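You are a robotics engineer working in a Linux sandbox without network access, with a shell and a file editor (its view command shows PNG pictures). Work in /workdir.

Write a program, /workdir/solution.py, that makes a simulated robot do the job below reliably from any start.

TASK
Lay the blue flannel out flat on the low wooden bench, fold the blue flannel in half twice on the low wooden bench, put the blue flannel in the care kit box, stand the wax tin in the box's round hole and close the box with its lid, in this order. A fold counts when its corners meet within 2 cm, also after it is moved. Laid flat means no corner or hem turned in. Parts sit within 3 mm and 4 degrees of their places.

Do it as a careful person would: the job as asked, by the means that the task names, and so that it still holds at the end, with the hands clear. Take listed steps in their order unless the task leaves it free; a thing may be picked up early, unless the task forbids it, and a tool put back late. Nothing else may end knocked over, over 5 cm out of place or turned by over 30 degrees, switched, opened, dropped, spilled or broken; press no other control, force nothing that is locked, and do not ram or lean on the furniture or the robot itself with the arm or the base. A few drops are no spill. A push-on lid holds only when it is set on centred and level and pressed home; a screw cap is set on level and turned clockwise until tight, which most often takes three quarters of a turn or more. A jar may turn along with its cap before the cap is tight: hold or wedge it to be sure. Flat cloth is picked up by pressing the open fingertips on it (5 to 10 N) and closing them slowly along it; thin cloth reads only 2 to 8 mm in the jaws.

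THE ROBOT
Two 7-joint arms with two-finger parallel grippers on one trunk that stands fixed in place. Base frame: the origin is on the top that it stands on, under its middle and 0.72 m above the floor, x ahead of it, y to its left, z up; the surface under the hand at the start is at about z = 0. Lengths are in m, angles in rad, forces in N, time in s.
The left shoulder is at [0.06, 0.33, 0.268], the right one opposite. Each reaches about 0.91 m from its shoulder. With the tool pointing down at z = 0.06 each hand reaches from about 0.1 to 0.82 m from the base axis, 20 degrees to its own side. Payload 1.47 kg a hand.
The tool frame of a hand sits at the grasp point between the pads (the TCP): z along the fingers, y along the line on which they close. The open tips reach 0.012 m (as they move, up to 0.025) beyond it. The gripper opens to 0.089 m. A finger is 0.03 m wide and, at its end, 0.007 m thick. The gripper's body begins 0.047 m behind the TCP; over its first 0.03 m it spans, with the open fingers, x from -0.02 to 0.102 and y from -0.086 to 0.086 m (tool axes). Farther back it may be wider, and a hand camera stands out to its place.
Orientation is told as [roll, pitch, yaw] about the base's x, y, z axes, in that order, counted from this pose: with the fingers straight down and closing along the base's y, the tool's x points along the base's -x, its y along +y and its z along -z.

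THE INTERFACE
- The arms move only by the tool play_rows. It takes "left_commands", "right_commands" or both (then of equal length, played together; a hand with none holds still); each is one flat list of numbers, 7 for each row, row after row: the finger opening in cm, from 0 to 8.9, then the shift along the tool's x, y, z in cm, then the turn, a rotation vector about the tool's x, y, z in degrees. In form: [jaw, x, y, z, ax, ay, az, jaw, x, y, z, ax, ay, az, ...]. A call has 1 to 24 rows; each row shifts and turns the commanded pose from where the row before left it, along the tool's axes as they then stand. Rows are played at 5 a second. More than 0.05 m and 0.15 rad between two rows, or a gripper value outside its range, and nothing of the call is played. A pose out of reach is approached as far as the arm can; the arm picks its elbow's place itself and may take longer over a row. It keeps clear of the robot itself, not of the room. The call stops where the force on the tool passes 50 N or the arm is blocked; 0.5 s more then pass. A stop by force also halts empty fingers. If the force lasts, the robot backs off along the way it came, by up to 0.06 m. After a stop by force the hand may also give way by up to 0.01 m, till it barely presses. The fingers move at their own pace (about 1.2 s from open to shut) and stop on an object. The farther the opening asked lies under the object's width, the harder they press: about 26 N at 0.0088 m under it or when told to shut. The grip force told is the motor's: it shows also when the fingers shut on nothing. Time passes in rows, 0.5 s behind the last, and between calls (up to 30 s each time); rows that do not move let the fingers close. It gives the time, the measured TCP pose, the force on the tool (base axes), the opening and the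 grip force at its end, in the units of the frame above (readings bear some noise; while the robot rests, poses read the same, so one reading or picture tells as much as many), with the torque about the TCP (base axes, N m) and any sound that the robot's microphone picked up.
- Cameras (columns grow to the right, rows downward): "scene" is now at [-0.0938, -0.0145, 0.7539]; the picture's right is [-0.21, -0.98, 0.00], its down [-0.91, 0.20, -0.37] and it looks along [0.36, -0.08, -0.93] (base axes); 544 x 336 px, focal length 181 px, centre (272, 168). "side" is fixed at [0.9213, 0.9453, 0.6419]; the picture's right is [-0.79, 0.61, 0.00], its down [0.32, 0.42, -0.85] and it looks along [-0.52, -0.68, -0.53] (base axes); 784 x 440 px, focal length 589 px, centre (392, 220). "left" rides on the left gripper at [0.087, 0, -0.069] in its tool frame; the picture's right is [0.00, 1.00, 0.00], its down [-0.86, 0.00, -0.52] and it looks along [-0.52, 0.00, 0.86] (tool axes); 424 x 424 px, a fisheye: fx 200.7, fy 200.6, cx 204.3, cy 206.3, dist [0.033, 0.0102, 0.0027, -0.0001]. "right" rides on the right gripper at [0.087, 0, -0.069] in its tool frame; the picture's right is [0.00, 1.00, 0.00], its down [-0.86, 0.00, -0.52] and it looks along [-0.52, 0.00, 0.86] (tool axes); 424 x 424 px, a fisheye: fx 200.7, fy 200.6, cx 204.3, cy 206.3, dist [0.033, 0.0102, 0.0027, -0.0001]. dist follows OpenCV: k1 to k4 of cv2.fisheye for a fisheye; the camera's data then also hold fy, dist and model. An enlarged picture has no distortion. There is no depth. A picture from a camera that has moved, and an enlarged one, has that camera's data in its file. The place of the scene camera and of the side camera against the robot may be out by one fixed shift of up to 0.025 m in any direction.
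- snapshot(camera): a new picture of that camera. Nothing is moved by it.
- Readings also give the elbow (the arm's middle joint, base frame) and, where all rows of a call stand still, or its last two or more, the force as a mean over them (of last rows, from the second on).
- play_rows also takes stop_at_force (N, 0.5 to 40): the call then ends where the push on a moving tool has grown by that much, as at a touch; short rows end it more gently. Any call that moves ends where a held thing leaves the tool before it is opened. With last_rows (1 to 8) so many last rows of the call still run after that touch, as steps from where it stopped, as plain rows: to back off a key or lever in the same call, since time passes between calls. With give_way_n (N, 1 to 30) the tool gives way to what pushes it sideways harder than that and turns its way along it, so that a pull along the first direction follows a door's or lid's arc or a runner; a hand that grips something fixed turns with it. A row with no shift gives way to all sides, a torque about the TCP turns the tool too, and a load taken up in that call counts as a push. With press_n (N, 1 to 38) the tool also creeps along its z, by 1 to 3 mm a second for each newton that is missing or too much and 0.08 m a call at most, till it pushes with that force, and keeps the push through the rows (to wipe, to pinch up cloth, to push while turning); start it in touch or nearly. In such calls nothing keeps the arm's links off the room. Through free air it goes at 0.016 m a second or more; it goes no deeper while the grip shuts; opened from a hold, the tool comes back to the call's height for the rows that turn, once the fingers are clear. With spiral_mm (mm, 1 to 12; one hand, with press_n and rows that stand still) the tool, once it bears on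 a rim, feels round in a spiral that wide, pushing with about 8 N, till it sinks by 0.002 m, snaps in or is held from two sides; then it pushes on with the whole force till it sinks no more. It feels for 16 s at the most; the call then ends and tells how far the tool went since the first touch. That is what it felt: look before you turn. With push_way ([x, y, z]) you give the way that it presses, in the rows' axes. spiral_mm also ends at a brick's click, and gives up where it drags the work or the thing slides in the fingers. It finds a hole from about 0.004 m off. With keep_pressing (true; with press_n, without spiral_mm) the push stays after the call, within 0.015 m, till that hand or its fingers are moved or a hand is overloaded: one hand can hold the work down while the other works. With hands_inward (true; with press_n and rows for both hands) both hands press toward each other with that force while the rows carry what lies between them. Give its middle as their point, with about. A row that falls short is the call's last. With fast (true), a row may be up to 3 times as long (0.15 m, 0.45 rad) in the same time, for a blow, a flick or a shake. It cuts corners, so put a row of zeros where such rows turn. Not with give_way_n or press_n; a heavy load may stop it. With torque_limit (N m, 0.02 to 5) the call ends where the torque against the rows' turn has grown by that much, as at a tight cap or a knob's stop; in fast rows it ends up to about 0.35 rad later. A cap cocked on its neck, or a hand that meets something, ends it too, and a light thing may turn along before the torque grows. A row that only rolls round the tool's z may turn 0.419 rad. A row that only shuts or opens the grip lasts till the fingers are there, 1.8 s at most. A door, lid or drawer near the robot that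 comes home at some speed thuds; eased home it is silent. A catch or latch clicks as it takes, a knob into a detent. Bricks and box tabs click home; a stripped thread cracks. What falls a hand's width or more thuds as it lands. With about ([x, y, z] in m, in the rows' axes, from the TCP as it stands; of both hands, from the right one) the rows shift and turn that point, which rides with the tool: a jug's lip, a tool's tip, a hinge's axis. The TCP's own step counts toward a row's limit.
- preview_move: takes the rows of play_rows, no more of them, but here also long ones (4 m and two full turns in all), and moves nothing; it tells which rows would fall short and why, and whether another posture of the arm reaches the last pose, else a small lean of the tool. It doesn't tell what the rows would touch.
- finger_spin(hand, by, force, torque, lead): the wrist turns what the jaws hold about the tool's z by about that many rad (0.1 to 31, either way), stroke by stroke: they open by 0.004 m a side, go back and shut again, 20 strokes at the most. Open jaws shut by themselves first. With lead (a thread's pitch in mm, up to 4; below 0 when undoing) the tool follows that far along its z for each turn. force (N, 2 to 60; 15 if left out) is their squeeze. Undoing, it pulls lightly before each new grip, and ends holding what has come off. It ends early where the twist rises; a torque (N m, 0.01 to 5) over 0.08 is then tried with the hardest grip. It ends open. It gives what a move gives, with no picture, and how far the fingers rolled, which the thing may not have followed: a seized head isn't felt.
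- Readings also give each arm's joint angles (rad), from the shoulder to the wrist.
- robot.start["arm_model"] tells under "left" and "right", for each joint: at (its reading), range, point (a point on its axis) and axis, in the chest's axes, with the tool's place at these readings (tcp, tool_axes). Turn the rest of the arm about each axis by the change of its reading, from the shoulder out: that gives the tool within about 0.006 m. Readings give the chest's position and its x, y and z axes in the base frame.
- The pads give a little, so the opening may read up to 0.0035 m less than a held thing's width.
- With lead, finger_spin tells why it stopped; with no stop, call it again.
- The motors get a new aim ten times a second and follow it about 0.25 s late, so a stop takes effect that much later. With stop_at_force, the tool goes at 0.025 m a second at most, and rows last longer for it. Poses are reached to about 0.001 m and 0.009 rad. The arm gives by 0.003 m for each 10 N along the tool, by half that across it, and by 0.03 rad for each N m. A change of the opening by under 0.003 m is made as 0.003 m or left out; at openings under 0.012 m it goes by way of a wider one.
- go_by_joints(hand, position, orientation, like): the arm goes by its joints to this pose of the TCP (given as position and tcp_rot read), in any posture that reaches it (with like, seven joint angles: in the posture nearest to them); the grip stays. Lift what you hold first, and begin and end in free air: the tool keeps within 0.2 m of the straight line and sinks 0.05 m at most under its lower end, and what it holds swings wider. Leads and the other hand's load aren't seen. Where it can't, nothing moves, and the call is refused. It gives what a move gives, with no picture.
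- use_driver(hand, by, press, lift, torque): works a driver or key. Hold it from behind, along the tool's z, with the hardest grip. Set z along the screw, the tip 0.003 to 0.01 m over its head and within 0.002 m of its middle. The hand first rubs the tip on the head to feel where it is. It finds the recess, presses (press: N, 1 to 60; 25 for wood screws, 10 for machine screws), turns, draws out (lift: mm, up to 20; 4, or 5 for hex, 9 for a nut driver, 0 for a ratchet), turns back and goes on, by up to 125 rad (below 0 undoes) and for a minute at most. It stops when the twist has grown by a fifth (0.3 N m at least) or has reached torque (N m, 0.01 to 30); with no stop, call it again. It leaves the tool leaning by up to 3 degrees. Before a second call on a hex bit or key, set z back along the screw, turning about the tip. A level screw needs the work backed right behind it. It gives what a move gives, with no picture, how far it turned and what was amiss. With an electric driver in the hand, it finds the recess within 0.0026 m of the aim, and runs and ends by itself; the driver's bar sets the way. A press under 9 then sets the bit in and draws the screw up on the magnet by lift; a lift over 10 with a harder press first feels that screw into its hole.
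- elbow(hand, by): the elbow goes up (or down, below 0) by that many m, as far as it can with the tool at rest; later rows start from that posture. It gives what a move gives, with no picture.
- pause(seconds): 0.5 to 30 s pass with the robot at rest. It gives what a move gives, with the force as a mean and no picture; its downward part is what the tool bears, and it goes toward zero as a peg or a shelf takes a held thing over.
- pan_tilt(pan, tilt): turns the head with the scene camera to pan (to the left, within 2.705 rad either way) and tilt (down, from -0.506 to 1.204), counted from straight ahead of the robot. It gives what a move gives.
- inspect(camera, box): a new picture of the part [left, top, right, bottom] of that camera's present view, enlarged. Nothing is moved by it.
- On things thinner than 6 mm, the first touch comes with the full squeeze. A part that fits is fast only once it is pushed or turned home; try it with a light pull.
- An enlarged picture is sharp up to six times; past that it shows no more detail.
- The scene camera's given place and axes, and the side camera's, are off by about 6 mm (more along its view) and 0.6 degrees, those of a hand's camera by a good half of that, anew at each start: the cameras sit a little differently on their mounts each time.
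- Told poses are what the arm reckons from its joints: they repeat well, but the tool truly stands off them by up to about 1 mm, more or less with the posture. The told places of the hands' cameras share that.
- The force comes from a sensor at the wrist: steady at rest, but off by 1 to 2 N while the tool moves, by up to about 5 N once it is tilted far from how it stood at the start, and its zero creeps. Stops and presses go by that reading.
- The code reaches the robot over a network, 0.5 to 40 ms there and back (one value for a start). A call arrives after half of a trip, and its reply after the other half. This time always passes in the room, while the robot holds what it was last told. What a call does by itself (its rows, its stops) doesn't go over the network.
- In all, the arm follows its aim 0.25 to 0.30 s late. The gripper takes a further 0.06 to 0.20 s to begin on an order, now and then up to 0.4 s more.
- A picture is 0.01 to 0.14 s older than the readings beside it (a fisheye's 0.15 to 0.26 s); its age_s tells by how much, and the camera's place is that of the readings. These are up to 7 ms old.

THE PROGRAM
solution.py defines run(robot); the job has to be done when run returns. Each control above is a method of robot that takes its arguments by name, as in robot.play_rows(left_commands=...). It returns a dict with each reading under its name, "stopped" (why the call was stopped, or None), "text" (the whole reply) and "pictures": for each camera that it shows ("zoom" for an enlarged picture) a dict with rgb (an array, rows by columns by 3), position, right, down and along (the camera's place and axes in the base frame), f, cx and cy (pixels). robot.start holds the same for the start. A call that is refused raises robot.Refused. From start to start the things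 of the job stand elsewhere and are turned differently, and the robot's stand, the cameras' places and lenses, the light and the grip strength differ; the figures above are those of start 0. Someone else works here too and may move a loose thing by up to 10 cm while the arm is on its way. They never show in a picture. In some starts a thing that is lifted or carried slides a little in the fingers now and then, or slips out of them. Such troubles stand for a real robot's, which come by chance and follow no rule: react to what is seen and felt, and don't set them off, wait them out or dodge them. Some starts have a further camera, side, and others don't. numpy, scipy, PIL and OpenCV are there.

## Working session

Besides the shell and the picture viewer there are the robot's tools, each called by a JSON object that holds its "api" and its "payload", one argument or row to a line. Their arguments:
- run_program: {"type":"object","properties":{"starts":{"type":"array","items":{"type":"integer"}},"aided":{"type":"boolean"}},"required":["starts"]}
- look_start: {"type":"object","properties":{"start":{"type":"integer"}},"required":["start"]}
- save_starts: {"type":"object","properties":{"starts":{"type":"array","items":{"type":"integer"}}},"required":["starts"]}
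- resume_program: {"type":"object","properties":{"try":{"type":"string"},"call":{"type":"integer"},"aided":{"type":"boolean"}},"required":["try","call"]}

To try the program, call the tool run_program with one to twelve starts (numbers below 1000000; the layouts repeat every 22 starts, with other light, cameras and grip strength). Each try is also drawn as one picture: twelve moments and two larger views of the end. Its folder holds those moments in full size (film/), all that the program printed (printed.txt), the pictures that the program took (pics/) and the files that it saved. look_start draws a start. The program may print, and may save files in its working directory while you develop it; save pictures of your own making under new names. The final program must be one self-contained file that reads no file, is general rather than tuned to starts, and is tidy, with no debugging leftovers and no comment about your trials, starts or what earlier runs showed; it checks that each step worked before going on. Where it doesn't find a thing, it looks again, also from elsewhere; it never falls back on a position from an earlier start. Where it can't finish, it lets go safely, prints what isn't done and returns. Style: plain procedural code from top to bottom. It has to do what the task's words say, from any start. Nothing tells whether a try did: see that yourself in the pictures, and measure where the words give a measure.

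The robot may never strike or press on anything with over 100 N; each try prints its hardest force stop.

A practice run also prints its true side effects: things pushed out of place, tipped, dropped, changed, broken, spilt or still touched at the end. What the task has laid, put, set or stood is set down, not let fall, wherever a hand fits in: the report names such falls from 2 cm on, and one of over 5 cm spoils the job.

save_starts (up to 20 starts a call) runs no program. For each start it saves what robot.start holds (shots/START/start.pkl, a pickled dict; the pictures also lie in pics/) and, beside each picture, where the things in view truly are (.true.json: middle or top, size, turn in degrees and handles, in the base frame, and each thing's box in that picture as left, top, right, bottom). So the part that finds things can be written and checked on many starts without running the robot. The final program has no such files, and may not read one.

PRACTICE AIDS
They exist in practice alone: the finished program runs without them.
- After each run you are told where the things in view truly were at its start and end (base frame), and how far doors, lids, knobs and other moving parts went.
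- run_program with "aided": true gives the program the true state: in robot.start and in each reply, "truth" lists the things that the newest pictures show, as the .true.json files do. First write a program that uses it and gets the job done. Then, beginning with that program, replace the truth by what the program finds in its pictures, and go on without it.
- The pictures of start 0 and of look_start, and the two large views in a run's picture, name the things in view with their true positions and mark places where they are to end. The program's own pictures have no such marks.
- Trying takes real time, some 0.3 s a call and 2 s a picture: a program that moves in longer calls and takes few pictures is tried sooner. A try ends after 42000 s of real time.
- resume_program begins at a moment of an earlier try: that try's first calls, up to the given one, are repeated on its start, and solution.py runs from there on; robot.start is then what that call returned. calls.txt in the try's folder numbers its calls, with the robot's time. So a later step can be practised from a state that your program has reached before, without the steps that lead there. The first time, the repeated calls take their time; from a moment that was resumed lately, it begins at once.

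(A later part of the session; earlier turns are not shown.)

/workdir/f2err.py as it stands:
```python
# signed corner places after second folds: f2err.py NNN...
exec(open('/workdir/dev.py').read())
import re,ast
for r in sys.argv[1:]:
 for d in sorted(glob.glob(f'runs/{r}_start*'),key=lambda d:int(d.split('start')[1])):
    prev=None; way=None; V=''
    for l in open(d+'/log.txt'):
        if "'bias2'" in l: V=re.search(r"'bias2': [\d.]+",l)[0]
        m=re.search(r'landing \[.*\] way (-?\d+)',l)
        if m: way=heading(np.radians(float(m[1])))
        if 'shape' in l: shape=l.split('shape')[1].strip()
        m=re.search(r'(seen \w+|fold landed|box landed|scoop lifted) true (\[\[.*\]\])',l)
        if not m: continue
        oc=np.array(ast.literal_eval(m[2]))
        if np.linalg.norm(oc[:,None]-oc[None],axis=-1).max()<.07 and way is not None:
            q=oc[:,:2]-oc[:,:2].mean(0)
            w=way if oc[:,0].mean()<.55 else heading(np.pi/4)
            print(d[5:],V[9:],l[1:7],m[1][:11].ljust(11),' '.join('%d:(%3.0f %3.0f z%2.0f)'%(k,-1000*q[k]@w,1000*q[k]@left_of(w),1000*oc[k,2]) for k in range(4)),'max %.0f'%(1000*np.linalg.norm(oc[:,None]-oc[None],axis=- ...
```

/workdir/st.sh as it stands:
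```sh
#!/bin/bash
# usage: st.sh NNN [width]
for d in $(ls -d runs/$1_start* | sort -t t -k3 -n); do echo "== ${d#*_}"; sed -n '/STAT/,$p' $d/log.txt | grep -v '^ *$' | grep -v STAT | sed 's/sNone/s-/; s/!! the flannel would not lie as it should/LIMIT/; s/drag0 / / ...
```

```bash
cd /workdir; cp -r src src_040; ./st.sh 040 300
```

```text
== start2
 29s s- a0.28 [ 89 100] o0.28 z64: (l2* r3) tease l2(24,24):70 tease r3(60,44):59 share0.85 
 66s s- a0.32 [ 90 103] o0.32 z57: (l2* r3) tease l2(28,16):70 
 93s s- a0.39 [103 133 181 228] o0.39 z50: (l2* r3) (26,60)z0.2 l2.4 (40,34)z0.0 r2.8 span281 
 160s s- a0.94 D14/14 [273 285 291 293] o0.93 z21: hem0 300 lx:44/rx:23 
 181s s0 a1.00 D17/18 [287 289 292 297] o0.98 z7: diag 13 in45 pull10.2 
 201s s0 a1.00 D-4/-4 [289 294 295 297] o0.99 z7: way-50 turn-7 tip0.35 l2.8/r2.8 sym-129,-130,125,132 l2.8/r2.8 
 241s s1 a0.52 [3 5] o0.51 z11: hem l way11 turn-30 tip0.55 
   in10 p7 l3.5/r3.5 sym129,-133,-133,129 l3.5/r3.5 
 282s s2 a0.27 [11] o0.26 z13: l10.9 l10.5 l10.9 
 307s s2 a0.26 [19] o0.28 z33: @309
 l52.2 !! stopped in row 11 (left hand): the held thing left the tool;  l52.2 !! stopped in row 11 (left hand): the held thing left the tool;  l5.3 !! the fingers missed l51.4 held x-0.0 z-15.0 s1.07/0.95 touch-1.1 top36.7 tin off1.4 @440
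== start3
 33s s- a0.30 [ 97 108] o0.29 z58: (l2* r3) tease l2(60,30):70 tease r3(60,18):70 share0.62 
 67s s- a0.36 [116 120 136 214] o0.34 z51: (l2* rx)drag212 tease l2(24,46):70 
 94s s- a0.39 [106 121 177 189] o0.37 z47: (l2* r3) (24,60)z-0.1 l2.9 (48,52)z0.4 r2.9 span286 
 169s s- a0.97 D18/12 [272 278 287 295] o0.95 z16: hem0 310 lx:42/rx:38 
 189s s0 a1.01 D13/13 [287 289 293 294] o0.98 z7: diag 13 in45 pull8.7 
 209s s0 a1.03 D-1/-0 [292 294 295 296] o1.00 z6: way130 turn-7 tip0.35 l3.2/r2.9 sym-131,-130,128,130 l2.9/r2.9 
 252s s1 a0.53 [2 3] o0.51 z10: hem r way-6 turn-45 tip0.55 
   in10 p7 l5.3/r5.3 sym130,-132,-133,130 l4.8/r4.8 
 286s s2 a0.28 [31] o0.27 z15: l7.2 l4.3 l4.3 
 313s s2 a0.27 [12] o0.26 z20: @315
 l51.2 held x13.1 z-13.0 s1.23/1.17 !! the tin has slid in the fingers l51.2 held x0.4 z-13.0 s1.03/1.20 touch9.3 spiral1.0 top36.4 tin off2.3 @380
 lid z12.4 t0.3 l24.0 held x0.4 z1.2 a-0.2 s0.96 touch0.6 lid z49.9 t0.4 top47.3 pressed47.3 @429
== start6
 30s s- a0.35 [ 89 111] o0.35 z52: (l2* rx)drag180 tease l2(60,30):70 
 57s s- a0.33 [ 89 110] o0.33 z52: (l2* rx)drag135 tease l2(28,50):70 
 84s s- a0.36 [102 103] o0.37 z47: (l2* rx)drag123 (36,60)z-0.3 l6.5 (lx* r3) (40,60)z0.1 r2.7 span276 
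 166s s- a0.88 [239 284 286 288] o0.87 z25: hem0 295 lx:78/rx:11 
 187s s- a0.94 D35/33 [271 283 290 293] o0.93 z20: (lx r0*)drag31 (60,60)z0.1 r2.7 (l1 rx*) (60,60)z0.3 l3.2 span262 
 272s s- a0.99 D23/19 [277 287 290 292] o0.98 z14: hem0 279 lx:32/rx:32 
 292s s0 a1.01 D12/11 [290 292 293 295] o1.00 z7: diag 13 in45 pull8.1 
 310s s0 a1.00 D-4/-2 [290 291 293 294] o1.00 z7: way-49 turn-15 tip0.35 l4.5/r3.2 sym-117,-128,129,141 l2.5/r2.7 
 352s s- a0.54 [15 34] o0.54 z15: (lx* rx) (60,60)z1.3 l4.0 (60,60)z1.0 r4.7 span281 LIMIT
== start9
 28s s- a0.30 [ 95 109] o0.30 z62: (l2* rx)drag169 tease l2(38,32):70 
 56s s- a0.35 [106 108] o0.36 z47: (l2* r3) (60,58)z0.9 l2.9 (60,60)z-0.3 r2.9 span270 
 129s s- a0.98 D22/19 [277 286 290 293] o0.97 z11: hem0 297 lx:31/rx:21 
 150s s- a0.99 D21/19 [286 287 294 297] o0.99 z7: hem1 288 lx:32/r0:32 
 171s s0 a1.01 D9/7 [291 294 294 297] o1.00 z7: diag 13 in45 pull6.6 
 190s s0 a1.01 D-5/-5 [293 294 295 297] o1.00 z8: way137 turn-7 tip0.35 l2.3/r2.3 sym-130,-132,128,130 l2.3/r2.3 
 225s s1 a0.52 [4 5] o0.51 z11: hem r way-5 turn-53 tip0.55 
   in10 p7 l3.5/r2.9 sym131,-131,-131,131 
   in10 p11 l3.5/r2.9 sym127,-132,-132,128 
   in15 p14 l4.1/r3.2 sym126,-133,-133,127 l4.1/r2.9 
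 306s s- a0.30 [67] o0.30 z28: shake l2.9 
 343s s- a0.37 [35 58] o0.38 z33: (lx* rx) tease lx(36,36):70 tease rx(32,60):70 share0.40 
 376s s- a0.38 [37 53] o0.39 z24: (lx* rx) (52,32)z2.8 tease lx(52,32):70 LIMIT
== start10
 28s s- a0.32 [ 96 108] o0.32 z53: (lx r0*)drag5 tease lx(28,24):70 tease r0(40,16):70 share1.00 refused 
 67s s- a0.45 [143 161 206 216] o0.45 z44: (l2* r3) (60,60)z-0.2 l2.7 (60,60)z-0.2 r2.7 span276 
 140s s- a0.98 D20/14 [282 285 285 294] o0.97 z17: hem0 304 lx:28/rx:19 
 162s s- a0.99 D17/16 [282 289 294 295] o0.99 z9: hem1 282 lx:27/rx:36 
 184s s0 a1.00 D8/6 [293 293 293 295] o1.00 z7: diag 13 in45 pull6.4 
 203s s0 a1.01 D-0/-1 [292 294 294 296] o1.00 z7: way-63 turn-22 tip0.35 l2.7/r2.7 sym-132,-133,126,129 l2.7/r2.7 
 246s s1 a0.52 [2 5] o0.52 z10: hem l way4 turn-22 tip0.55 
   in3 p11 l6.0/r3.2 sym131,-132,-135,128 l4.8/r3.2 
 289s s2 a0.27 [13] o0.27 z15: l7.6 l4.4 l4.4 
 315s s2 a0.26 [10] o0.27 z21: @318
 l51.6 !! stopped in row 22 (left hand): the held thing left the tool;  l50.4 held x0.4 z-13.0 s0.98/0.96 touch-0.1 top36.3 tin off1.2 @394
 lid z11.0 t1.2 l24.0 held x1.7 z0.3 a-0.4 s1.00 touch0.2 lid z48.9 t0.4 top46.9 pressed46.9 @441
== start13
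 28s s- a0.29 [ 97 117] o0.28 z55: (l2* r3) tease l2(60,24):70 
 55s s- a0.35 [101 117] o0.36 z46: (l2* r3) (60,60)z0.2 l2.3 (60,60)z0.1 r2.3 span281 
 121s s- a0.98 D24/15 [276 281 289 292] o0.96 z15: hem0 303 lx:41/rx:41 
 141s s0 a1.00 D17/16 [288 288 293 295] o0.99 z7: diag 13 in45 pull9.7 
 160s s0 a1.02 D0/-1 [290 294 294 296] o1.00 z7: way127 turn-7 tip0.35 l3.2/r2.9 sym-131,-132,109,128 l3.2/r2.9 
 201s s- a0.53 [ 8 17] o0.52 z16: (l1* r0) tease l1(16,60):67 
 227s s- a0.52 [ 8 18] o0.51 z18: (lx r0*)drag64 (60,60)z1.2 r2.3 (l1 rx*) (16,60)z1.2 l4.4 span262 
 304s s- a0.51 [12 14] o0.49 z16: shake l6.8 
 334s s- a0.35 [30 68] o0.35 z34: (l2* rx)drag35 tease rx(60,48):70 
 370s s- a0.35 [29 80] o0.36 z35: (l2* rx)drag22 (60,60)z1.2 l2.3 (60,60)z1.3 r3.6 span291 LIMIT
== start15
 31s s- a0.29 [ 81 108] o0.29 z58: (l2* rx)drag212 tease l2(60,20):70 
 59s s- a0.34 [ 93 107] o0.35 z45: (l2* rx)drag202 tease l2(60,16):70 
 86s s- a0.39 [111 123 179 203] o0.40 z38: (l2* rx)drag222 (60,54)z0.4 l2.8 (lx* r0) (60,22)z2.3 tease r0(60,22):70 (lx* r3) (60,60)z-0.1 r2.1 span252 
 205s s- a0.98 D18/11 [273 289 290 295] o0.96 z15: hem0 279 lx:29/r3:23 
 227s s- a1.00 D33/21 [283 285 289 292] o0.99 z12: hem1 289 l1:13/r0:1 
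 248s s- a1.01 D25/16 [281 284 295 297] o0.99 z12: hem2 291 l2:31/r3:12 
 269s s0 a1.00 D19/11 [288 293 295 296] o0.99 z15: diag 13 in45 pull8.0 
 290s s0 a1.00 D6/-3 [287 293 293 296] o0.99 z16: way-68 turn-22 tip0.35 l2.3/r2.8 sym-132,-131,130,126 l2.3/r2.8 
 330s s1 a0.52 [ 5 18] o0.52 z17: hem l way7 turn-15 tip0.55 
   in3 p11 l2.8/r3.2 sym129,-134,-132,118 
   in10 p11 l4.8/r3.9 sym130,-133,-133,120 l4.8/r3.9 
 391s s2 a0.27 [23] o0.27 z21: l6.9 l4.8 l4.8 
 420s s2 a0.25 [27] o0.26 z32: @423
== start16
 34s s- a0.25 [ 89 118] o0.25 z54: (l2* r3)drag43 tease l2(26,56):70 
 62s s- a0.33 [ 90 116] o0.33 z45: (l2* r3) (48,60)z-0.1 l2.7 (60,56)z-0.3 r2.7 span281 
 129s s- a0.96 D23/14 [273 282 283 289] o0.96 z16: hem0 298 lx:25/rx:42 
 150s s0 a0.99 D28/17 [285 286 286 289] o0.98 z11: diag 13 in45 pull9.8 
 170s s- a1.00 D9/-1 [284 287 289 291] o0.98 z11: hem1 289 l2:0/rx:32 
 192s s- a1.00 D3/-9 [282 286 295 296] o0.99 z11: hem2 297 l1:27/r0:22 
 215s s- a1.00 D7/-5 [283 287 294 297] o1.00 z11: hem0 292 lx:15/rx:29 
 238s s- a1.01 D6/-3 [287 287 294 295] o0.99 z11: hem1 294 l2:2/rx:29 
 262s s- a1.01 D3/-7 [284 286 294 298] o0.99 z11: hem2 299 lx:26/r0:12 
 284s s- a1.00 D7/-5 [284 285 291 296] o0.99 z11: (l1* r0) (60,60)z0.6 l2.1 (60,60)z0.1 r2.7 span286 
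 358s s- a0.98 D34/15 [267 269 269 285] o0.98 z15: hem0 293 lx:46/rx:46 
 378s s- a1.00 D31/7 [278 279 284 287] o1.00 z11: (lx* r0) (20,60)z0.9 l2.7 (60,60)z0.6 r2.7 span262 LIMIT
== start17
 30s s- a0.31 [ 89 103] o0.30 z50: (l2* r3) tease l2(60,22):70 tease r3(60,16):62 share0.83 
 64s s- a0.38 [130 135 169 223] o0.38 z57: (l2* rx)drag159 tease l2(60,22):70 
 90s s- a0.48 [116 150 222 237] o0.48 z54: (l2* r3) (60,60)z0.2 l2.3 (60,60)z0.0 r2.6 span291 
 158s s- a0.97 D12/14 [274 285 289 295] o0.95 z15: hem0 304 lx:44/rx:31 
 178s s0 a1.00 D11/12 [287 288 292 295] o0.98 z8: diag 13 in45 pull8.5 refused 
 202s s0 a1.02 D-0/2 [290 293 294 296] o1.00 z7: diag 13 in45 pull5.0 
 221s s0 a1.01 D-4/-3 [288 293 294 295] o0.99 z7: way-154 turn68 tip0.35 l2.6/r2.6 sym-128,-131,127,132 l2.6/r2.6 
 266s s1 a0.53 [4 6] o0.52 z11: hem l way109 turn-8 tip0.55 
   in10 p11 l3.3/r5.0 sym-130,128,129,-134 l2.6/r4.3 
 310s s- a0.33 [98] o0.31 z41: shake l6.9 
 348s s- a0.17 [83] o0.17 z47: !! no corner can be taken 
 385s s- a0.17 [83] o0.17 z47: !! no corner can be taken 
 420s s- a0.17 [83] o0.17 z47: shake l3.6 LIMIT
== start18
 31s s- a0.30 [ 83 107] o0.30 z64: (l2* r3) tease l2(60,30):70 tease r3(60,42):70 share0.66 refused 
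 66s s- a0.36 [ 97 112] o0.36 z54: (l2* r3) (48,50)z-0.5 l2.5 (60,52)z0.5 r2.5 span291 
 126s s- a0.96 D13/19 [273 284 287 296] o0.95 z16: hem0 301 lx:41/rx:41 
 147s s0 a1.00 D16/18 [284 290 295 296] o0.98 z8: diag 13 in45 pull10.3 
 170s s0 a1.01 D-4/-2 [291 292 296 296] o1.00 z7: way126 turn-8 tip0.35 l2.8/r2.8 sym-131,-132,126,131 l2.8/r2.8 
 212s s1 a0.52 [1 5] o0.51 z11: hem r way6 turn-30 tip0.55 
   in10 p11 l3.7/r3.7 sym124,-133,-133,127 l3.7/r3.7 
 247s s2 a0.27 [18] o0.27 z13: l7.7 l4.0 l4.0 
 273s s2 a0.26 [13] o0.26 z18: @275
 l0.0 !! the fingers missed l49.9 !! stopped in row 6 (left hand): the held thing left the tool;  l50.8 held x2.5 z-15.0 s1.10/1.08 touch6.9 spiral-4.5 top36.0 tin off1.0 @406
 lid z10.5 t0.3 l23.9 held x1.3 z1.5 a0.2 s0.94 touch0.1 lid z48.4 t0.4 top47.0 pressed47.0 @452
== start19
 31s s- a0.29 [ 79 113] o0.30 z62: (l2* r3) (60,60)z-0.2 l4.4 (60,60)z0.1 r2.7 span281 
 106s s- a0.98 D19/17 [277 284 289 293] o0.96 z13: hem0 302 lx:42/rx:42 
 128s s0 a1.00 D16/14 [287 288 292 296] o0.99 z7: diag 13 in45 pull8.9 
 149s s0 a1.01 D1/-1 [289 294 295 296] o0.99 z8: way-59 turn-15 tip0.35 l2.7/r2.7 sym-131,-129,126,130 l2.7/r2.7 
 188s s1 a0.53 [2 4] o0.51 z11: hem l way9 turn-22 tip0.55 
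   in10 p11 l4.0/r4.0 sym131,-131,-131,129 l3.6/r3.6 
 229s s2 a0.27 [13] o0.27 z15: l7.6 l4.4 l4.0 
 253s s2 a0.26 [9] o0.26 z21: @255
 l51.7 !! stopped in row 23 (left hand): the held thing left the tool;  l50.4 held x0.7 z-13.0 s0.99/0.99 !! stopped in row 6 (left hand): the held thing left the tool;  !! could not measure the tin l51.7 !! stopped in row 16 (left hand): the held thing left the tool;  !! could not measure the tin !
== start21
 30s s- a0.28 [ 68 113] o0.28 z51: (l2* r3) (56,54)z-0.2 l2.4 (58,52)z-0.4 r2.9 span281 
 100s s- a0.97 D19/20 [277 280 284 294] o0.96 z17: hem0 304 lx:42/rx:42 
 122s s0 a0.99 D12/16 [285 289 292 295] o0.99 z12: diag 13 in45 pull9.6 
 141s s0 a1.00 D-9/-4 [286 291 293 294] o0.98 z11: way128 turn-8 tip0.35 l2.9/r2.9 sym-128,-131,124,132 l2.9/r2.9 
 183s s1 a0.51 [2 7] o0.51 z12: hem r way0 turn-38 tip0.55 
   in10 p11 l4.0/r2.9 sym125,-132,-132,129 
   in15 p14 l4.0/r3.2 sym123,-135,-136,125 l4.0/r2.9 
 238s s2 a0.27 [17] o0.26 z20: l5.6 l4.8 l4.8 
 263s s2 a0.26 [15] o0.26 z26: @265
 l50.8 !! stopped in row 11 (left hand): the held thing left the tool;  l7.6 !! the fingers missed l51.6 !! stopped in row 5 (left hand): the held thing left the tool;  l50.8 !! stopped in row 7 (left hand): the held thing left the tool;  l52.0 held x-0.7 z-13.0 s1.03/0.79 touch9.1 spiral1.4 !! tin 
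 @416
```

```bash
cd /workdir; python3 f2err.py 040 | cut -c1-150
```

```text
040_start2 0.0  272.6 fold landed 0:(  3   2 z 3) 1:(  2  -6 z 2) 2:( -5   2 z 1) 3:(  1   2 z 7) max 11 
040_start2 0.0  282.2 seen 2      0:(  3   3 z 3) 1:(  2  -6 z 2) 2:( -6   2 z 1) 3:(  1   1 z 7) max 11 547] rect 0.153 0.157 gap 0.0025
040_start2 0.0  296.1 scoop lifte 0:(  6   2 z 3) 1:(  4  -7 z 2) 2:( -4   2 z 1) 3:( -6   3 z 7) max 15 
040_start2 0.0  301.4 box landed  0:(  8   1 z 8) 1:(  5  -5 z 7) 2:( -2   2 z 6) 3:(-11   2 z13) max 20 
040_start2 0.0  307.1 seen 2      0:(  8   1 z 8) 1:(  5  -5 z 7) 2:( -2   2 z 6) 3:(-11   2 z13) max 19 539] rect 0.150 0.156 gap 0.0058
040_start3 0.0  277.1 fold landed 0:(  7  -4 z 9) 1:(-20   8 z 1) 2:(  4  -0 z 1) 3:(  8  -4 z 7) max 31 
040_start3 0.0  286.2 seen 2      0:(  7  -4 z 9) 1:(-20   8 z 1) 2:(  5  -1 z 1) 3:(  8  -3 z 7) max 31 576] rect 0.158 0.158 gap 0.0027
040_start3 0.0  301.0 scoop lifte 0:(  8  -5 z 8) 1:(-20   9 z 1) 2:(  5  -1 z 1) 3:(  8  -4 z 6) max 32 
040_start3 0.0  306.0 box landed  0:(  1  -3 z15) 1:( -1   5 z 6) 2:( -0   2 z 7) 3:(  1  -3 z13) max 12 
040_start3 0.0  312.6 seen 2      0:(  1  -3 z15) 1:( -1   5 z 6) 2:( -0   2 z 7) 3:(  1  -3 z13) max 12 524] rect 0.156 0.161 gap 0.0053
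040_start9 0.0  296.4 fold landed 0:(-15 -22 z 3) 1:(-20 -26 z 1) 2:( 16  20 z 1) 3:( 19  28 z 3) max 67 
040_start9 0.0  305.7 seen None   0:(-14 -22 z 4) 1:(-21 -26 z 1) 2:( 16  20 z 1) 3:( 19  28 z 4) max 67 65 ] rect 0.169 0.187 gap 0.0030
040_start10 0.0  278.4 fold landed 0:(  6   2 z 3) 1:(  1  -2 z 2) 2:( -7  -1 z 1) 3:(  1   1 z 9) max 13 
040_start10 0.0  289.3 seen 2      0:(  5   2 z 3) 1:(  1  -2 z 2) 2:( -7  -1 z 1) 3:(  1   1 z 9) max 13 543] rect 0.154 0.156 gap 0.0022
040_start10 0.0  304.2 scoop lifte 0:(  5   2 z 3) 1:(  1  -2 z 2) 2:( -7  -1 z 1) 3:(  1   2 z 9) max 12 
040_start10 0.0  309.5 box landed  0:(  2   1 z 9) 1:(  0  -1 z 8) 2:( -2   4 z 7) 3:( -1  -3 z16) max 12 
040_start10 0.0  315.4 seen 2      0:(  2   1 z 9) 1:( -0  -1 z 7) 2:( -2   4 z 7) 3:( -0  -3 z15) max 10 491] rect 0.149 0.151 gap 0.0038
040_start15 0.0  381.9 fold landed 0:(  7   4 z 2) 1:(  4  -5 z 2) 2:( -4   2 z 1) 3:( -6  -2 z21) max 23 
040_start15 0.0  391.0 seen 2      0:(  6   4 z 2) 1:(  3  -5 z 2) 2:( -5   2 z 1) 3:( -5  -2 z21) max 23 555] rect 0.154 0.158 gap 0.0020
040_start15 0.0  407.8 scoop lifte 0:(  7   3 z 2) 1:(  5  -5 z 2) 2:( -3   3 z 1) 3:(-10  -2 z20) max 26 
040_start15 0.0  413.2 box landed  0:(  7   3 z10) 1:(  4  -1 z 9) 2:(  4   5 z 7) 3:(-14  -7 z24) max 27 
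040_start15 0.0  419.5 seen 2      0:(  6   3 z10) 1:(  4  -2 z 8) 2:(  3   5 z 7) 3:(-14  -7 z24) max 27 495] rect 0.150 0.151 gap 0.0042
040_start18 0.0  236.2 fold landed 0:(  3   1 z14) 1:(-10  -2 z 1) 2:(  3   1 z 2) 3:(  5  -0 z12) max 19 
040_start18 0.0  246.9 seen 2      0:(  2   1 z13) 1:( -9  -1 z 1) 2:(  2   1 z 2) 3:(  5  -0 z12) max 18 565] rect 0.153 0.156 gap 0.0025
040_start18 0.0  261.2 scoop lifte 0:(  3  -0 z13) 1:(-10  -0 z 1) 2:(  2   1 z 2) 3:(  5  -0 z11) max 17 
040_start18 0.0  266.5 box landed  0:(  1  -1 z18) 1:( -2   2 z 6) 2:(  1   0 z 8) 3:(  1  -1 z16) max 13 
040_start18 0.0  273.3 seen 2      0:(  1  -1 z18) 1:( -2   2 z 6) 2:(  1   0 z 8) 3:(  1  -1 z16) max 13 507] rect 0.150 0.152 gap 0.0030
040_start19 0.0  218.9 fold landed 0:(  4   5 z 2) 1:(  2  -8 z 2) 2:( -6   1 z 2) 3:(  0   2 z 7) max 13 
040_start19 0.0  229.2 seen 2      0:(  4   5 z 2) 1:(  2  -8 z 2) 2:( -6   1 z 2) 3:(  0   2 z 8) max 13 557] rect 0.154 0.158 gap 0.0017
040_start19 0.0  241.8 scoop lifte 0:(  3   4 z 2) 1:(  2  -7 z 2) 2:( -6   1 z 2) 3:(  1   2 z 8) max 12 
040_start19 0.0  247.0 box landed  0:(  1   3 z 9) 1:(  0  -5 z 8) 2:( -2   4 z 7) 3:(  0  -2 z14) max 10 
040_start19 0.0  253.0 seen 2      0:(  1   2 z 9) 1:(  0  -5 z 7) 2:( -2   4 z 7) 3:(  0  -1 z13) max 9 503] rect 0.151 0.152 gap 0.0049
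040_start21 0.0  228.8 fold landed 0:(  3  -2 z13) 1:( -8   1 z 1) 2:(  3   3 z 1) 3:(  3  -2 z10) max 17 
040_start21 0.0  237.7 seen 2      0:(  3  -1 z13) 1:( -9   1 z 1) 2:(  3   3 z 1) 3:(  2  -1 z10) max 17 559] rect 0.155 0.156 gap 0.0035
040_start21 0.0  250.1 scoop lifte 0:(  4  -1 z14) 1:( -9  -0 z 1) 2:(  3   3 z 1) 3:(  3  -1 z10) max 18 
040_start21 0.0  255.4 box landed  0:(  2  -3 z19) 1:( -2   4 z 6) 2:(  0   2 z 8) 3:( -0  -3 z16) max 15 
040_start21 0.0  262.6 seen 2      0:(  2  -3 z19) 1:( -3   4 z 6) 2:(  0   2 z 8) 3:(  0  -3 z16) max 15 506] rect 0.152 0.153 gap 0.0057
```

```bash
cd /workdir; for s in 2 19 21; do echo "== $s"; awk '/seen 2/{n++} n>=2' runs/040_start$s/log.txt | grep -E "stopped|bite|check tin" | cut -c1-260; done; diff runs/039_start2/solution.py runs/040_start2/solution.py | grep -cE '^[<>]'; ls runs/040_start2; awk '$1>318 && $1<345' runs/040_start2/moves.txt | cut -c1-120
```

```text
== 2
[ 318.8  1972] check tin tin share 0.66 err mm [ 9.5 -1. ] deg -0.0 z 0.032 [0. 0.] true [0.129, -0.005, 0.016] 0
[ 324.6  1986] bite left [ 0.1388 -0.0056  0.0137 -3.1872 -0.0002 -0.005   0.    ] F [0.1, -0.4, 0.5] w 0.0522 27.3 q [1.072, -0.003, 0.271, 2.7, -0.007, 0.445, 1.304]
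[ 327.2  1994] stopped stopped in row 11 (left hand): the held thing left the tool; the commanded pose is now the measured one
    raise Trouble(stopped)
<run_path>.Trouble: stopped in row 11 (left hand): the held thing left the tool; the commanded pose is now the measured one
[ 359.1  2076] check tin tin share 0.88 err mm [-0.5 -0.5] deg -0.0 z 0.032 [0. 0.] true [0.244, 0.102, 0.016] 0
[ 364.7  2091] bite left [ 0.2437  0.1011  0.0134 -2.742  -0.0011 -0.0026  0.    ] F [0.2, -0.2, 1.3] w 0.0522 27.9 q [0.979, -0.159, -0.094, 2.876, -0.038, 0.421, 1.323]
[ 367.7  2101] stopped stopped in row 11 (left hand): the held thing left the tool; the commanded pose is now the measured one
    raise Trouble(stopped)
<run_path>.Trouble: stopped in row 11 (left hand): the held thing left the tool; the commanded pose is now the measured one
[ 380.9  2135] check tin tin share 0.69 err mm [ 0.7 -0.6] deg 0.0 z 0.032 [0. 0.] true [0.358, 0.214, 0.016] 0
[ 383.3  2142] check tin tin share 1.42 err mm [ 0.5 -0.9] deg 0.0 z 0.032 [0. 0.] true [0.358, 0.214, 0.016] 0
[ 388.2  2154] bite left [ 0.3584  0.2132  0.0128 -2.604   0.     -0.      0.    ] F [-0.1, -0.3, 0.9] w 0.0053 1.4 q [0.166, -0.073, 0.216, 2.784, 0.037, 0.428, 0.885]
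[ 403.9  2192] check tin tin share 1.38 err mm [ 0.2 -1.1] deg 0.0 z 0.032 [0. 0.] true [0.312, 0.296, 0.016] 0
[ 406.0  2199] check tin tin share 1.22 err mm [-0.  -0.9] deg 0.0 z 0.032 [0. 0.] true [0.312, 0.296, 0.016] 0
[ 411.4  2212] bite left [ 0.3117  0.295   0.0138 -2.381  -0.0021  0.0022  0.    ] F [0.3, 0.1, 0.9] w 0.0514 26.7 q [0.161, -0.3, -0.03, 3.005, -0.017, 0.438, 0.909]
[ 422.5  2249] stopped stopped in row 10 (left hand): the force on the tool changed by as much as was asked; the commanded pose now lies on the row's line, as far along as the tool got
[ 431.0  2273] check tin tin share 0.97 err mm [-0.5 -0.4] deg -0.0 z 0.032 [0. 0.] true [0.616, 0.325, 0.021] 0
[ 437.5  2290] stopped stopped in row 11 (left hand): the force on the tool changed by as much as was asked; the commanded pose now lies on the row's line, as far along as the tool got
 l52.2 !! stopped in row 11 (left hand): the held thing left the tool;  l52.2 !! stopped in row 11 (left hand): the held thing left the tool;  l5.3 !! the fingers missed l51.4 held x-0.0 z-15.0 s1.07/0.95 touch-1.1 top36.7 tin off1.4 @440
== 19
[ 264.7  1750] check tin tin share 0.66 err mm [8.  0.5] deg -0.0 z 0.032 [0. 0.] true [0.146, -0.015, 0.016] 0
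[ 270.5  1767] bite left [ 0.155  -0.0149  0.0139 -3.2372 -0.0022 -0.0018  0.    ] F [0.0, 0.4, 0.7] w 0.0517 27.3 q [1.103, 0.03, 0.197, 2.658, -0.017, 0.45, 1.218]
[ 275.5  1788] stopped stopped in row 23 (left hand): the held thing left the tool; the commanded pose is now the measured one
    raise Trouble(stopped)
<run_path>.Trouble: stopped in row 23 (left hand): the held thing left the tool; the commanded pose is now the measured one
[ 309.0  1901] check tin tin share 1.17 err mm [-0.   0.5] deg -0.0 z 0.032 [0. 0.] true [0.509, 0.356, 0.016] 0
[ 316.6  1927] bite left [ 0.5087  0.3563  0.0131 -3.9232 -0.0021 -0.005   0.    ] F [-0.1, 0.3, 0.8] w 0.0504 26.9 q [-0.035, 0.267, -0.024, 2.328, 0.016, 0.543, -0.853]
[ 320.9  1949] stopped stopped in row 6 (left hand): the held thing left the tool; the commanded pose is now the measured one
    raise Trouble(stopped)
<run_path>.Trouble: stopped in row 6 (left hand): the held thing left the tool; the commanded pose is now the measured one
[ 336.5  1997] check tin tin share 0.41 err mm [-0.5  1.1] deg -0.0 z 0.032 [0. 0.] true [0.533, 0.446, 0.016] 180
[ 492.4  2433] check tin tin share 0.44 err mm [-0.5  1.5] deg -0.0 z 0.032 [0. 0.] true [0.533, 0.446, 0.016] 180
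[ 494.7  2440] check tin tin share 0.48 err mm [0.2 0.8] deg -0.0 z 0.032 [0. 0.] true [0.533, 0.446, 0.016] 180
[ 502.2  2459] bite left [ 0.5335  0.4473  0.0126 -2.442   0.0036  0.0004  0.    ] F [0.1, 0.2, 0.3] w 0.0517 26.6 q [-0.257, 0.365, 0.016, 2.175, -0.017, 0.602, 0.473]
[ 506.6  2474] stopped stopped in row 16 (left hand): the held thing left the tool; the commanded pose is now the measured one
    raise Trouble(stopped)
<run_path>.Trouble: stopped in row 16 (left hand): the held thing left the tool; the commanded pose is now the measured one
[ 520.3  2513] check tin tin share 0.50 err mm [-0.3  0.4] deg 0.0 z 0.032 [0. 0.] true [0.572, 0.408, 0.016] 180
 l51.7 !! stopped in row 23 (left hand): the held thing left the tool;  l50.4 held x0.7 z-13.0 s0.99/0.99 !! stopped in row 6 (left hand): the held thing left the tool;  !! could not measure the tin l51.7 !! stopped in row 16 (left hand): the held thing left t
== 21
[ 274.1  2011] check tin tin share 0.76 err mm [1.5 0. ] deg -0.0 z 0.032 [0. 0.] true [0.124, -0.025, 0.016] 0
[ 279.4  2024] bite left [ 0.1255 -0.0251  0.0128 -3.3422 -0.0049  0.001   0.    ] F [0.2, -0.3, 0.4] w 0.0508 27.4 q [1.234, 0.042, 0.152, 2.648, -0.012, 0.447, 1.196]
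[ 281.9  2032] stopped stopped in row 11 (left hand): the held thing left the tool; the commanded pose is now the measured one
    raise Trouble(stopped)
<run_path>.Trouble: stopped in row 11 (left hand): the held thing left the tool; the commanded pose is now the measured one
[ 313.2  2114] check tin tin share 1.28 err mm [1.5 0.5] deg -0.0 z 0.032 [0. 0.] true [0.228, 0.074, 0.016] 0
[ 318.0  2126] bite left [ 0.2304  0.0752  0.0138 -2.822  -0.0022 -0.006   0.    ] F [0.3, -0.5, 0.2] w 0.0076 1.5 q [0.63, -0.126, 0.379, 2.833, 0.103, 0.422, 1.232]
[ 334.4  2168] check tin tin share 1.39 err mm [0.8 0.3] deg -0.0 z 0.032 [0. 0.] true [0.262, 0.131, 0.016] 0
[ 336.6  2174] check tin tin share 1.15 err mm [1.  0.5] deg -0.0 z 0.032 [0. 0.] true [0.262, 0.131, 0.016] 0
[ 342.5  2188] bite left [ 0.2629  0.1314  0.0128 -2.674   0.0018 -0.0036  0.    ] F [0.2, -0.7, 0.5] w 0.0516 27.0 q [0.82, -0.187, -0.051, 2.908, -0.033, 0.419, 1.267]
[ 344.5  2194] stopped stopped in row 5 (left hand): the held thing left the tool; the commanded pose is now the measured one
    raise Trouble(stopped)
<run_path>.Trouble: stopped in row 5 (left hand): the held thing left the tool; the commanded pose is now the measured one
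[ 358.1  2228] check tin tin share 0.89 err mm [-0.   0.7] deg -0.0 z 0.032 [0. 0.] true [0.276, 0.135, 0.016] 0
[ 360.5  2235] check tin tin share 0.91 err mm [-0.3  0.4] deg -0.0 z 0.032 [0. 0.] true [0.276, 0.135, 0.016] 0
[ 368.0  2252] bite left [ 0.2758  0.1346  0.0129 -2.688   0.0004 -0.0054  0.    ] F [0.3, -0.7, 0.6] w 0.0508 27.3 q [0.436, -0.175, 0.335, 2.885, 0.129, 0.421, 1.103]
[ 369.8  2257] stopped stopped in row 7 (left hand): the held thing left the tool; the commanded pose is now the measured one
    raise Trouble(stopped)
<run_path>.Trouble: stopped in row 7 (left hand): the held thing left the tool; the commanded pose is now the measured one
[ 385.4  2297] check tin tin share 0.90 err mm [ 0.  -0.3] deg 0.0 z 0.032 [0. 0.] true [0.297, 0.158, 0.016] 0
[ 387.7  2305] check tin tin share 0.94 err mm [ 0.3 -0. ] deg 0.0 z 0.032 [0. 0.] true [0.297, 0.158, 0.016] 0
[ 395.1  2323] bite left [ 0.2972  0.1577  0.013  -2.653  -0.005   0.003   0.    ] F [0.4, -0.6, 0.2] w 0.052 28.0 q [0.284, -0.166, 0.379, 2.875, 0.162, 0.424, 1.0]
[ 404.5  2358] stopped stopped in row 5 (left hand): the force on the tool changed by as much as was asked; the commanded pose now lies on the row's line, as far along as the tool got
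[ 412.4  2400] stopped stopped in row 3 (left hand): it sank and bears again, or is held from two sides; the commanded pose is now the measured one
 l50.8 !! stopped in row 11 (left hand): the held thing left the tool;  l7.6 !! the fingers missed l51.6 !! stopped in row 5 (left hand): the held thing left the tool;  l50.8 !! stopped in row 7 (left hand): the held thing left the tool;  l52.0 held x-0.7 z-13
51
calls.txt
events.pkl
film
film.png
log.txt
moves.txt
pics
printed.txt
solution.py
318.1 go_by_joints l [ 0.169 -0.006  0.126 -3.182] [ 1.08 -0.29  0.18  2.57  0.07  0.86  1.16] 0.0886 0.0 r [ 0.333 -0.5
318.8 play_rows l [ 0.17  -0.006  0.126 -3.182] [ 1.07 -0.29  0.18  2.57  0.07  0.86  1.16] 0.0886 0.1 r [ 0.333 -0.516 
320.3 play_rows l [ 0.139 -0.006  0.08  -3.18 ] [ 1.1  -0.21  0.25  2.66  0.07  0.7   1.25] 0.0784 0.2 r [ 0.333 -0.516 
321.1 play_rows l [ 0.138 -0.006  0.044 -3.189] [ 1.09 -0.11  0.26  2.69  0.06  0.56  1.25] 0.0784 0.1 r [ 0.333 -0.516 
322.9 play_rows l [ 0.138 -0.006  0.012 -3.18 ] [1.07 0.   0.27 2.7  0.   0.44 1.3 ] 0.0784 0.1 r [ 0.333 -0.516  0.2   
324.6 play_rows l [ 0.139 -0.006  0.014 -3.187] [ 1.07 -0.    0.27  2.7  -0.01  0.44  1.3 ] 0.0522 27.3 r [ 0.333 -0.516
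327.2 play_rows l [ 0.32   0.161  0.029 -3.663] [ 0.76 -0.17 -0.2   2.81 -0.06  0.5   0.09] 0.0143 1.3 r [ 0.333 -0.516 
328.6 play_rows l [ 0.32   0.161  0.007 -3.662] [ 0.77 -0.08 -0.2   2.82 -0.03  0.4   0.08] 0.0 18.0 r [ 0.333 -0.516  0
330.2 play_rows l [ 0.32   0.161  0.007 -3.662] [ 0.77 -0.08 -0.2   2.82 -0.03  0.4   0.08] 0.0248 0.0 r [ 0.333 -0.516 
335.3 play_rows l [ 0.32   0.161  0.121 -3.662] [ 0.73 -0.45 -0.15  2.72 -0.08  0.87  0.12] 0.0248 0.0 r [ 0.333 -0.516 
337.6 go_by_joints l [ 0.654  0.285  0.236 -3.926] [ 0.05  0.43  0.03  1.38 -0.01  1.34 -0.7 ] 0.0248 0.1 r [ 0.333 -0.5
339.4 play_rows l [ 0.654  0.285  0.236 -3.926] [ 0.05  0.43  0.03  1.38 -0.01  1.34 -0.7 ] 0.0886 0.1 r [ 0.333 -0.516 
342.5 go_by_joints l [ 0.294  0.162  0.126 -2.637] [ 0.33 -0.57  0.3   2.77  0.2   0.93  0.96] 0.0886 0.0 r [ 0.333 -0.5
343.3 play_rows l [ 0.295  0.162  0.126 -2.639] [ 0.33 -0.56  0.3   2.77  0.2   0.93  0.96] 0.0886 0.1 r [ 0.333 -0.516 
```

View /workdir/runs/040_start19/film.png

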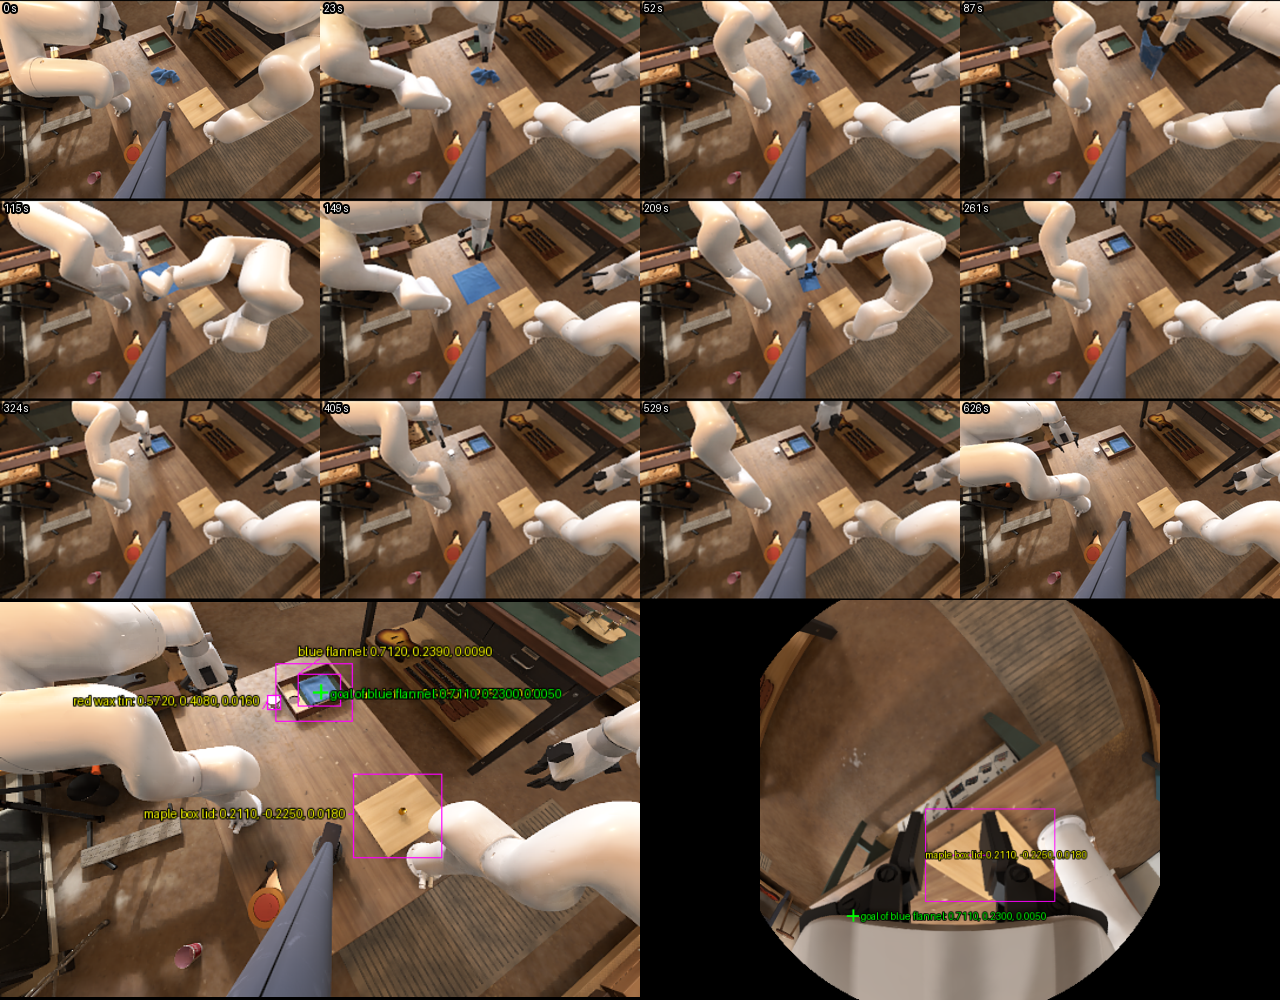

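```bash
cd /workdir; for r in 028 029 032 033 037 038 039 040; do echo -n "$r: "; for d in runs/${r}_start*; do n=$(grep -c "stopped.*left the tool" $d/log.txt 2>/dev/null); t=$(grep -E "bite left.* w 0.05[0-3]" $d/log.txt | wc -l); l=$(grep -E "bite left.* w 0.02[2-5]" $d/log.txt | wc -l); n=$(grep -E "^\[.*stopped stopped.*left the tool" $d/log.txt | wc -l); [ $((t+l+n)) -gt 0 ] && echo -n "s${d##*start}:$n/$t+$l "; done; echo; done; diff runs/039_start2/solution.py runs/040_start2/solution.py | grep -E '^[<>]' | cut -c1-170 | tail -12; grep -h "check tin tin" runs/03[2789]_start*/log.txt runs/040*/log.txt | awk '{print}' | grep -E "true \[0.1[0-9]+, -0" | sed -E 's/.*share ([0-9.]+) err mm (\[[^]]*\]).*true (\[[^]]*\]).*/\1 \2 \3/' | sort -n | head -40
```

```text
028: s0:1/1+1 s1:1/2+3 s10:1/1+5 s11:0/2+1 s2:0/0+1 s3:0/0+1 s4:1/0+1 s5:0/0+1 s6:1/2+1 s7:0/1+1 s8:1/4+1 s9:1/1+1 
029: s0:1/0+0 s4:1/0+0 s6:1/0+0 
032: s0:0/1+0 s1:0/1+0 s10:0/1+0 s2:1/2+0 s3:0/2+0 s4:0/1+0 s5:1/1+0 s6:1/2+0 s7:0/2+0 s8:0/1+0 
033: s1:1/0+0 s6:1/4+0 s9:1/0+0 
037: s10:0/1+4 s11:0/2+1 s2:1/0+0 s4:0/1+1 s5:1/1+0 s8:1/0+0 s9:1/0+0 
038: s13:0/1+1 s14:1/0+0 s16:1/0+0 s19:1/2+1 s4:1/1+1 
039: s13:0/1+1 s16:0/1+1 s19:0/1+1 s2:0/1+0 s21:0/1+1 s6:1/0+0 
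040: s10:1/2+1 s18:1/1+1 s19:3/3+0 s2:2/3+0 s21:3/4+0 s3:0/2+1 
>         let_go(HANDS, 0.045, 7)
<     fold(grips, take_single, 0.0015, 0.35, V["bias1"], before_second, [])
>     fold(grips, take_single, 0.0015, 0.35, V["bias1"], lambda middle, way: before_second(middle, way) + V["under"] * np.maximum(way @ AT.get("hem", np.zeros(2)), 0) ** 
<     held = changed(grip, xy=point - 0.02 * out, z=0.04, jaw=0, toward=(0, 0))
>     held = changed(grip, xy=point - (0.02 + V["draw"]) * out, z=0.04, jaw=0, toward=(0, 0))
<     if min(plain, plainer) < 0.5 or np.linalg.norm(held[:2] - hand[:2]) > 0.008:
>     if min(plain, plainer) < 0.5 or np.linalg.norm(held[:2] - hand[:2]) > 0.0055:
<     V.update({"limit": 390, "go on": 0, "tries": 4, "bias1": 0.0, "tip": 0.55, "bias2": 0.0, "thick": 0.0028, "tease": (0.06, 0.08)[k % 2], "apart": 0.3,
<               "lead": (15, 15, 7)[k % 3], "strokes": 1, "crease bite": (0.003, 0.0018)[k // 2 % 2]})
>     V.update({"limit": 400, "go on": 0, "tries": 5, "bias1": 0.0, "tip": 0.55, "bias2": 0.0, "thick": 0.0019, "tease": 0.07, "lead": 12, "strokes": 1,
>               "under": (0, 0.035)[k % 2], "draw": (0.004, 0.008)[k // 2 % 2],
>               "bites": [[(0.007, 7), (0.007, 11), (0.012, 14), (0, 14)], [(0, 11), (0.007, 11), (0.012, 14), (0, 14)], [(0.007, 11), (0.012, 14), (0, 14), (0.007, 7)]][
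0.58 [ 8.5 -3. ] [0.124, -0.026, 0.016]
0.63 [1.  0.5] [0.146, -0.015, 0.016]
0.63 [10.5 -1. ] [0.145, -0.007, 0.016]
0.63 [11. -2.] [0.146, -0.015, 0.016]
0.64 [ 9.5 -0.5] [0.124, -0.022, 0.016]
0.64 [10.5 -1. ] [0.145, -0.007, 0.016]
0.65 [ 9.5 -0.5] [0.129, -0.005, 0.016]
0.66 [ 9.  -0.5] [0.129, -0.005, 0.016]
0.66 [ 9.5 -1. ] [0.129, -0.005, 0.016]
0.66 [8.  0.5] [0.146, -0.015, 0.016]
0.68 [ 0.5 -1. ] [0.112, -0.02, 0.016]
0.69 [ 1.  -0.5] [0.112, -0.02, 0.016]
0.71 [ 3. -2.] [0.122, -0.017, 0.016]
0.71 [10.  -1.5] [0.12, -0.018, 0.016]
0.72 [ 1.  -0.5] [0.112, -0.02, 0.016]
0.73 [ 0.5 -0. ] [0.126, -0.011, 0.016]
0.73 [ 1. -0.] [0.126, -0.011, 0.016]
0.73 [-0.5 -0.5] [0.124, -0.018, 0.016]
0.74 [-0.  0.] [0.132, -0.084, 0.016]
0.75 [0.5 0. ] [0.132, -0.084, 0.016]
0.76 [1.5 0. ] [0.124, -0.025, 0.016]
0.78 [-0.  0.] [0.132, -0.084, 0.016]
0.78 [-0.  1.] [0.125, -0.038, 0.016]
0.79 [-0. -2.] [0.146, -0.088, 0.016]
0.80 [ 0.5 -0. ] [0.157, -0.056, 0.016]
0.80 [1.  0.5] [0.124, -0.025, 0.016]
```

```bash
cd /workdir; grep -n -B1 -A3 "left the tool" runs/040_start21/calls.txt | cut -c1-330 | head -24; echo; awk '$1>279 && $1<290' runs/040_start21/moves.txt | cut -c1-110; echo; awk '$1>298 && $1<312' runs/039_start21/moves.txt | cut -c1-110; cat runs/040_start19/printed.txt | tail -5
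```

```text
279.4 play_rows l [ 0.125 -0.025  0.013 -3.342] [ 1.23  0.04  0.15  2.65 -0.01  0.45  1.2 ] 0.0508 27.4 r [ 0.
281.9 play_rows l [ 0.293  0.134  0.031 -3.674] [ 0.99 -0.2  -0.32  2.83 -0.13  0.5   0.26] 0.024 1.7 r [ 0.33
283.3 play_rows l [ 0.294  0.134  0.008 -3.674] [ 1.   -0.1  -0.32  2.84 -0.08  0.4   0.23] 0.0 22.6 r [ 0.333
284.8 play_rows l [ 0.294  0.134  0.007 -3.674] [ 1.   -0.1  -0.32  2.84 -0.08  0.4   0.23] 0.0248 0.0 r [ 0.3
289.9 play_rows l [ 0.293  0.134  0.12  -3.674] [ 0.94 -0.47 -0.25  2.73 -0.15  0.87  0.28] 0.0248 0.1 r [ 0.3

299.7 play_rows l [ 0.126 -0.025  0.013 -3.333] [ 1.23  0.04  0.16  2.65 -0.02  0.45  1.22] 0.0775 0.1 r [ 0.3
301.4 play_rows l [ 0.125 -0.025  0.013 -3.34 ] [ 1.23  0.04  0.16  2.64 -0.    0.46  1.19] 0.0504 26.4 r [ 0.
306.7 play_rows l [ 0.554  0.388  0.03  -3.927] [ 0.48  0.43 -0.61  2.12  0.38  0.7  -1.17] 0.0504 27.2 r [ 0.
308.8 play_rows l [ 0.615  0.326  0.061 -3.925] [ 0.51  0.53 -0.56  1.84  0.35  0.88 -1.01] 0.0504 27.3 r [ 0.
310.0 play_rows l [ 0.615  0.326  0.033 -3.925] [ 0.48  0.57 -0.53  1.87  0.39  0.8  -1.04] 0.0504 27.2 r [ 0.
k 10
real 2827
```

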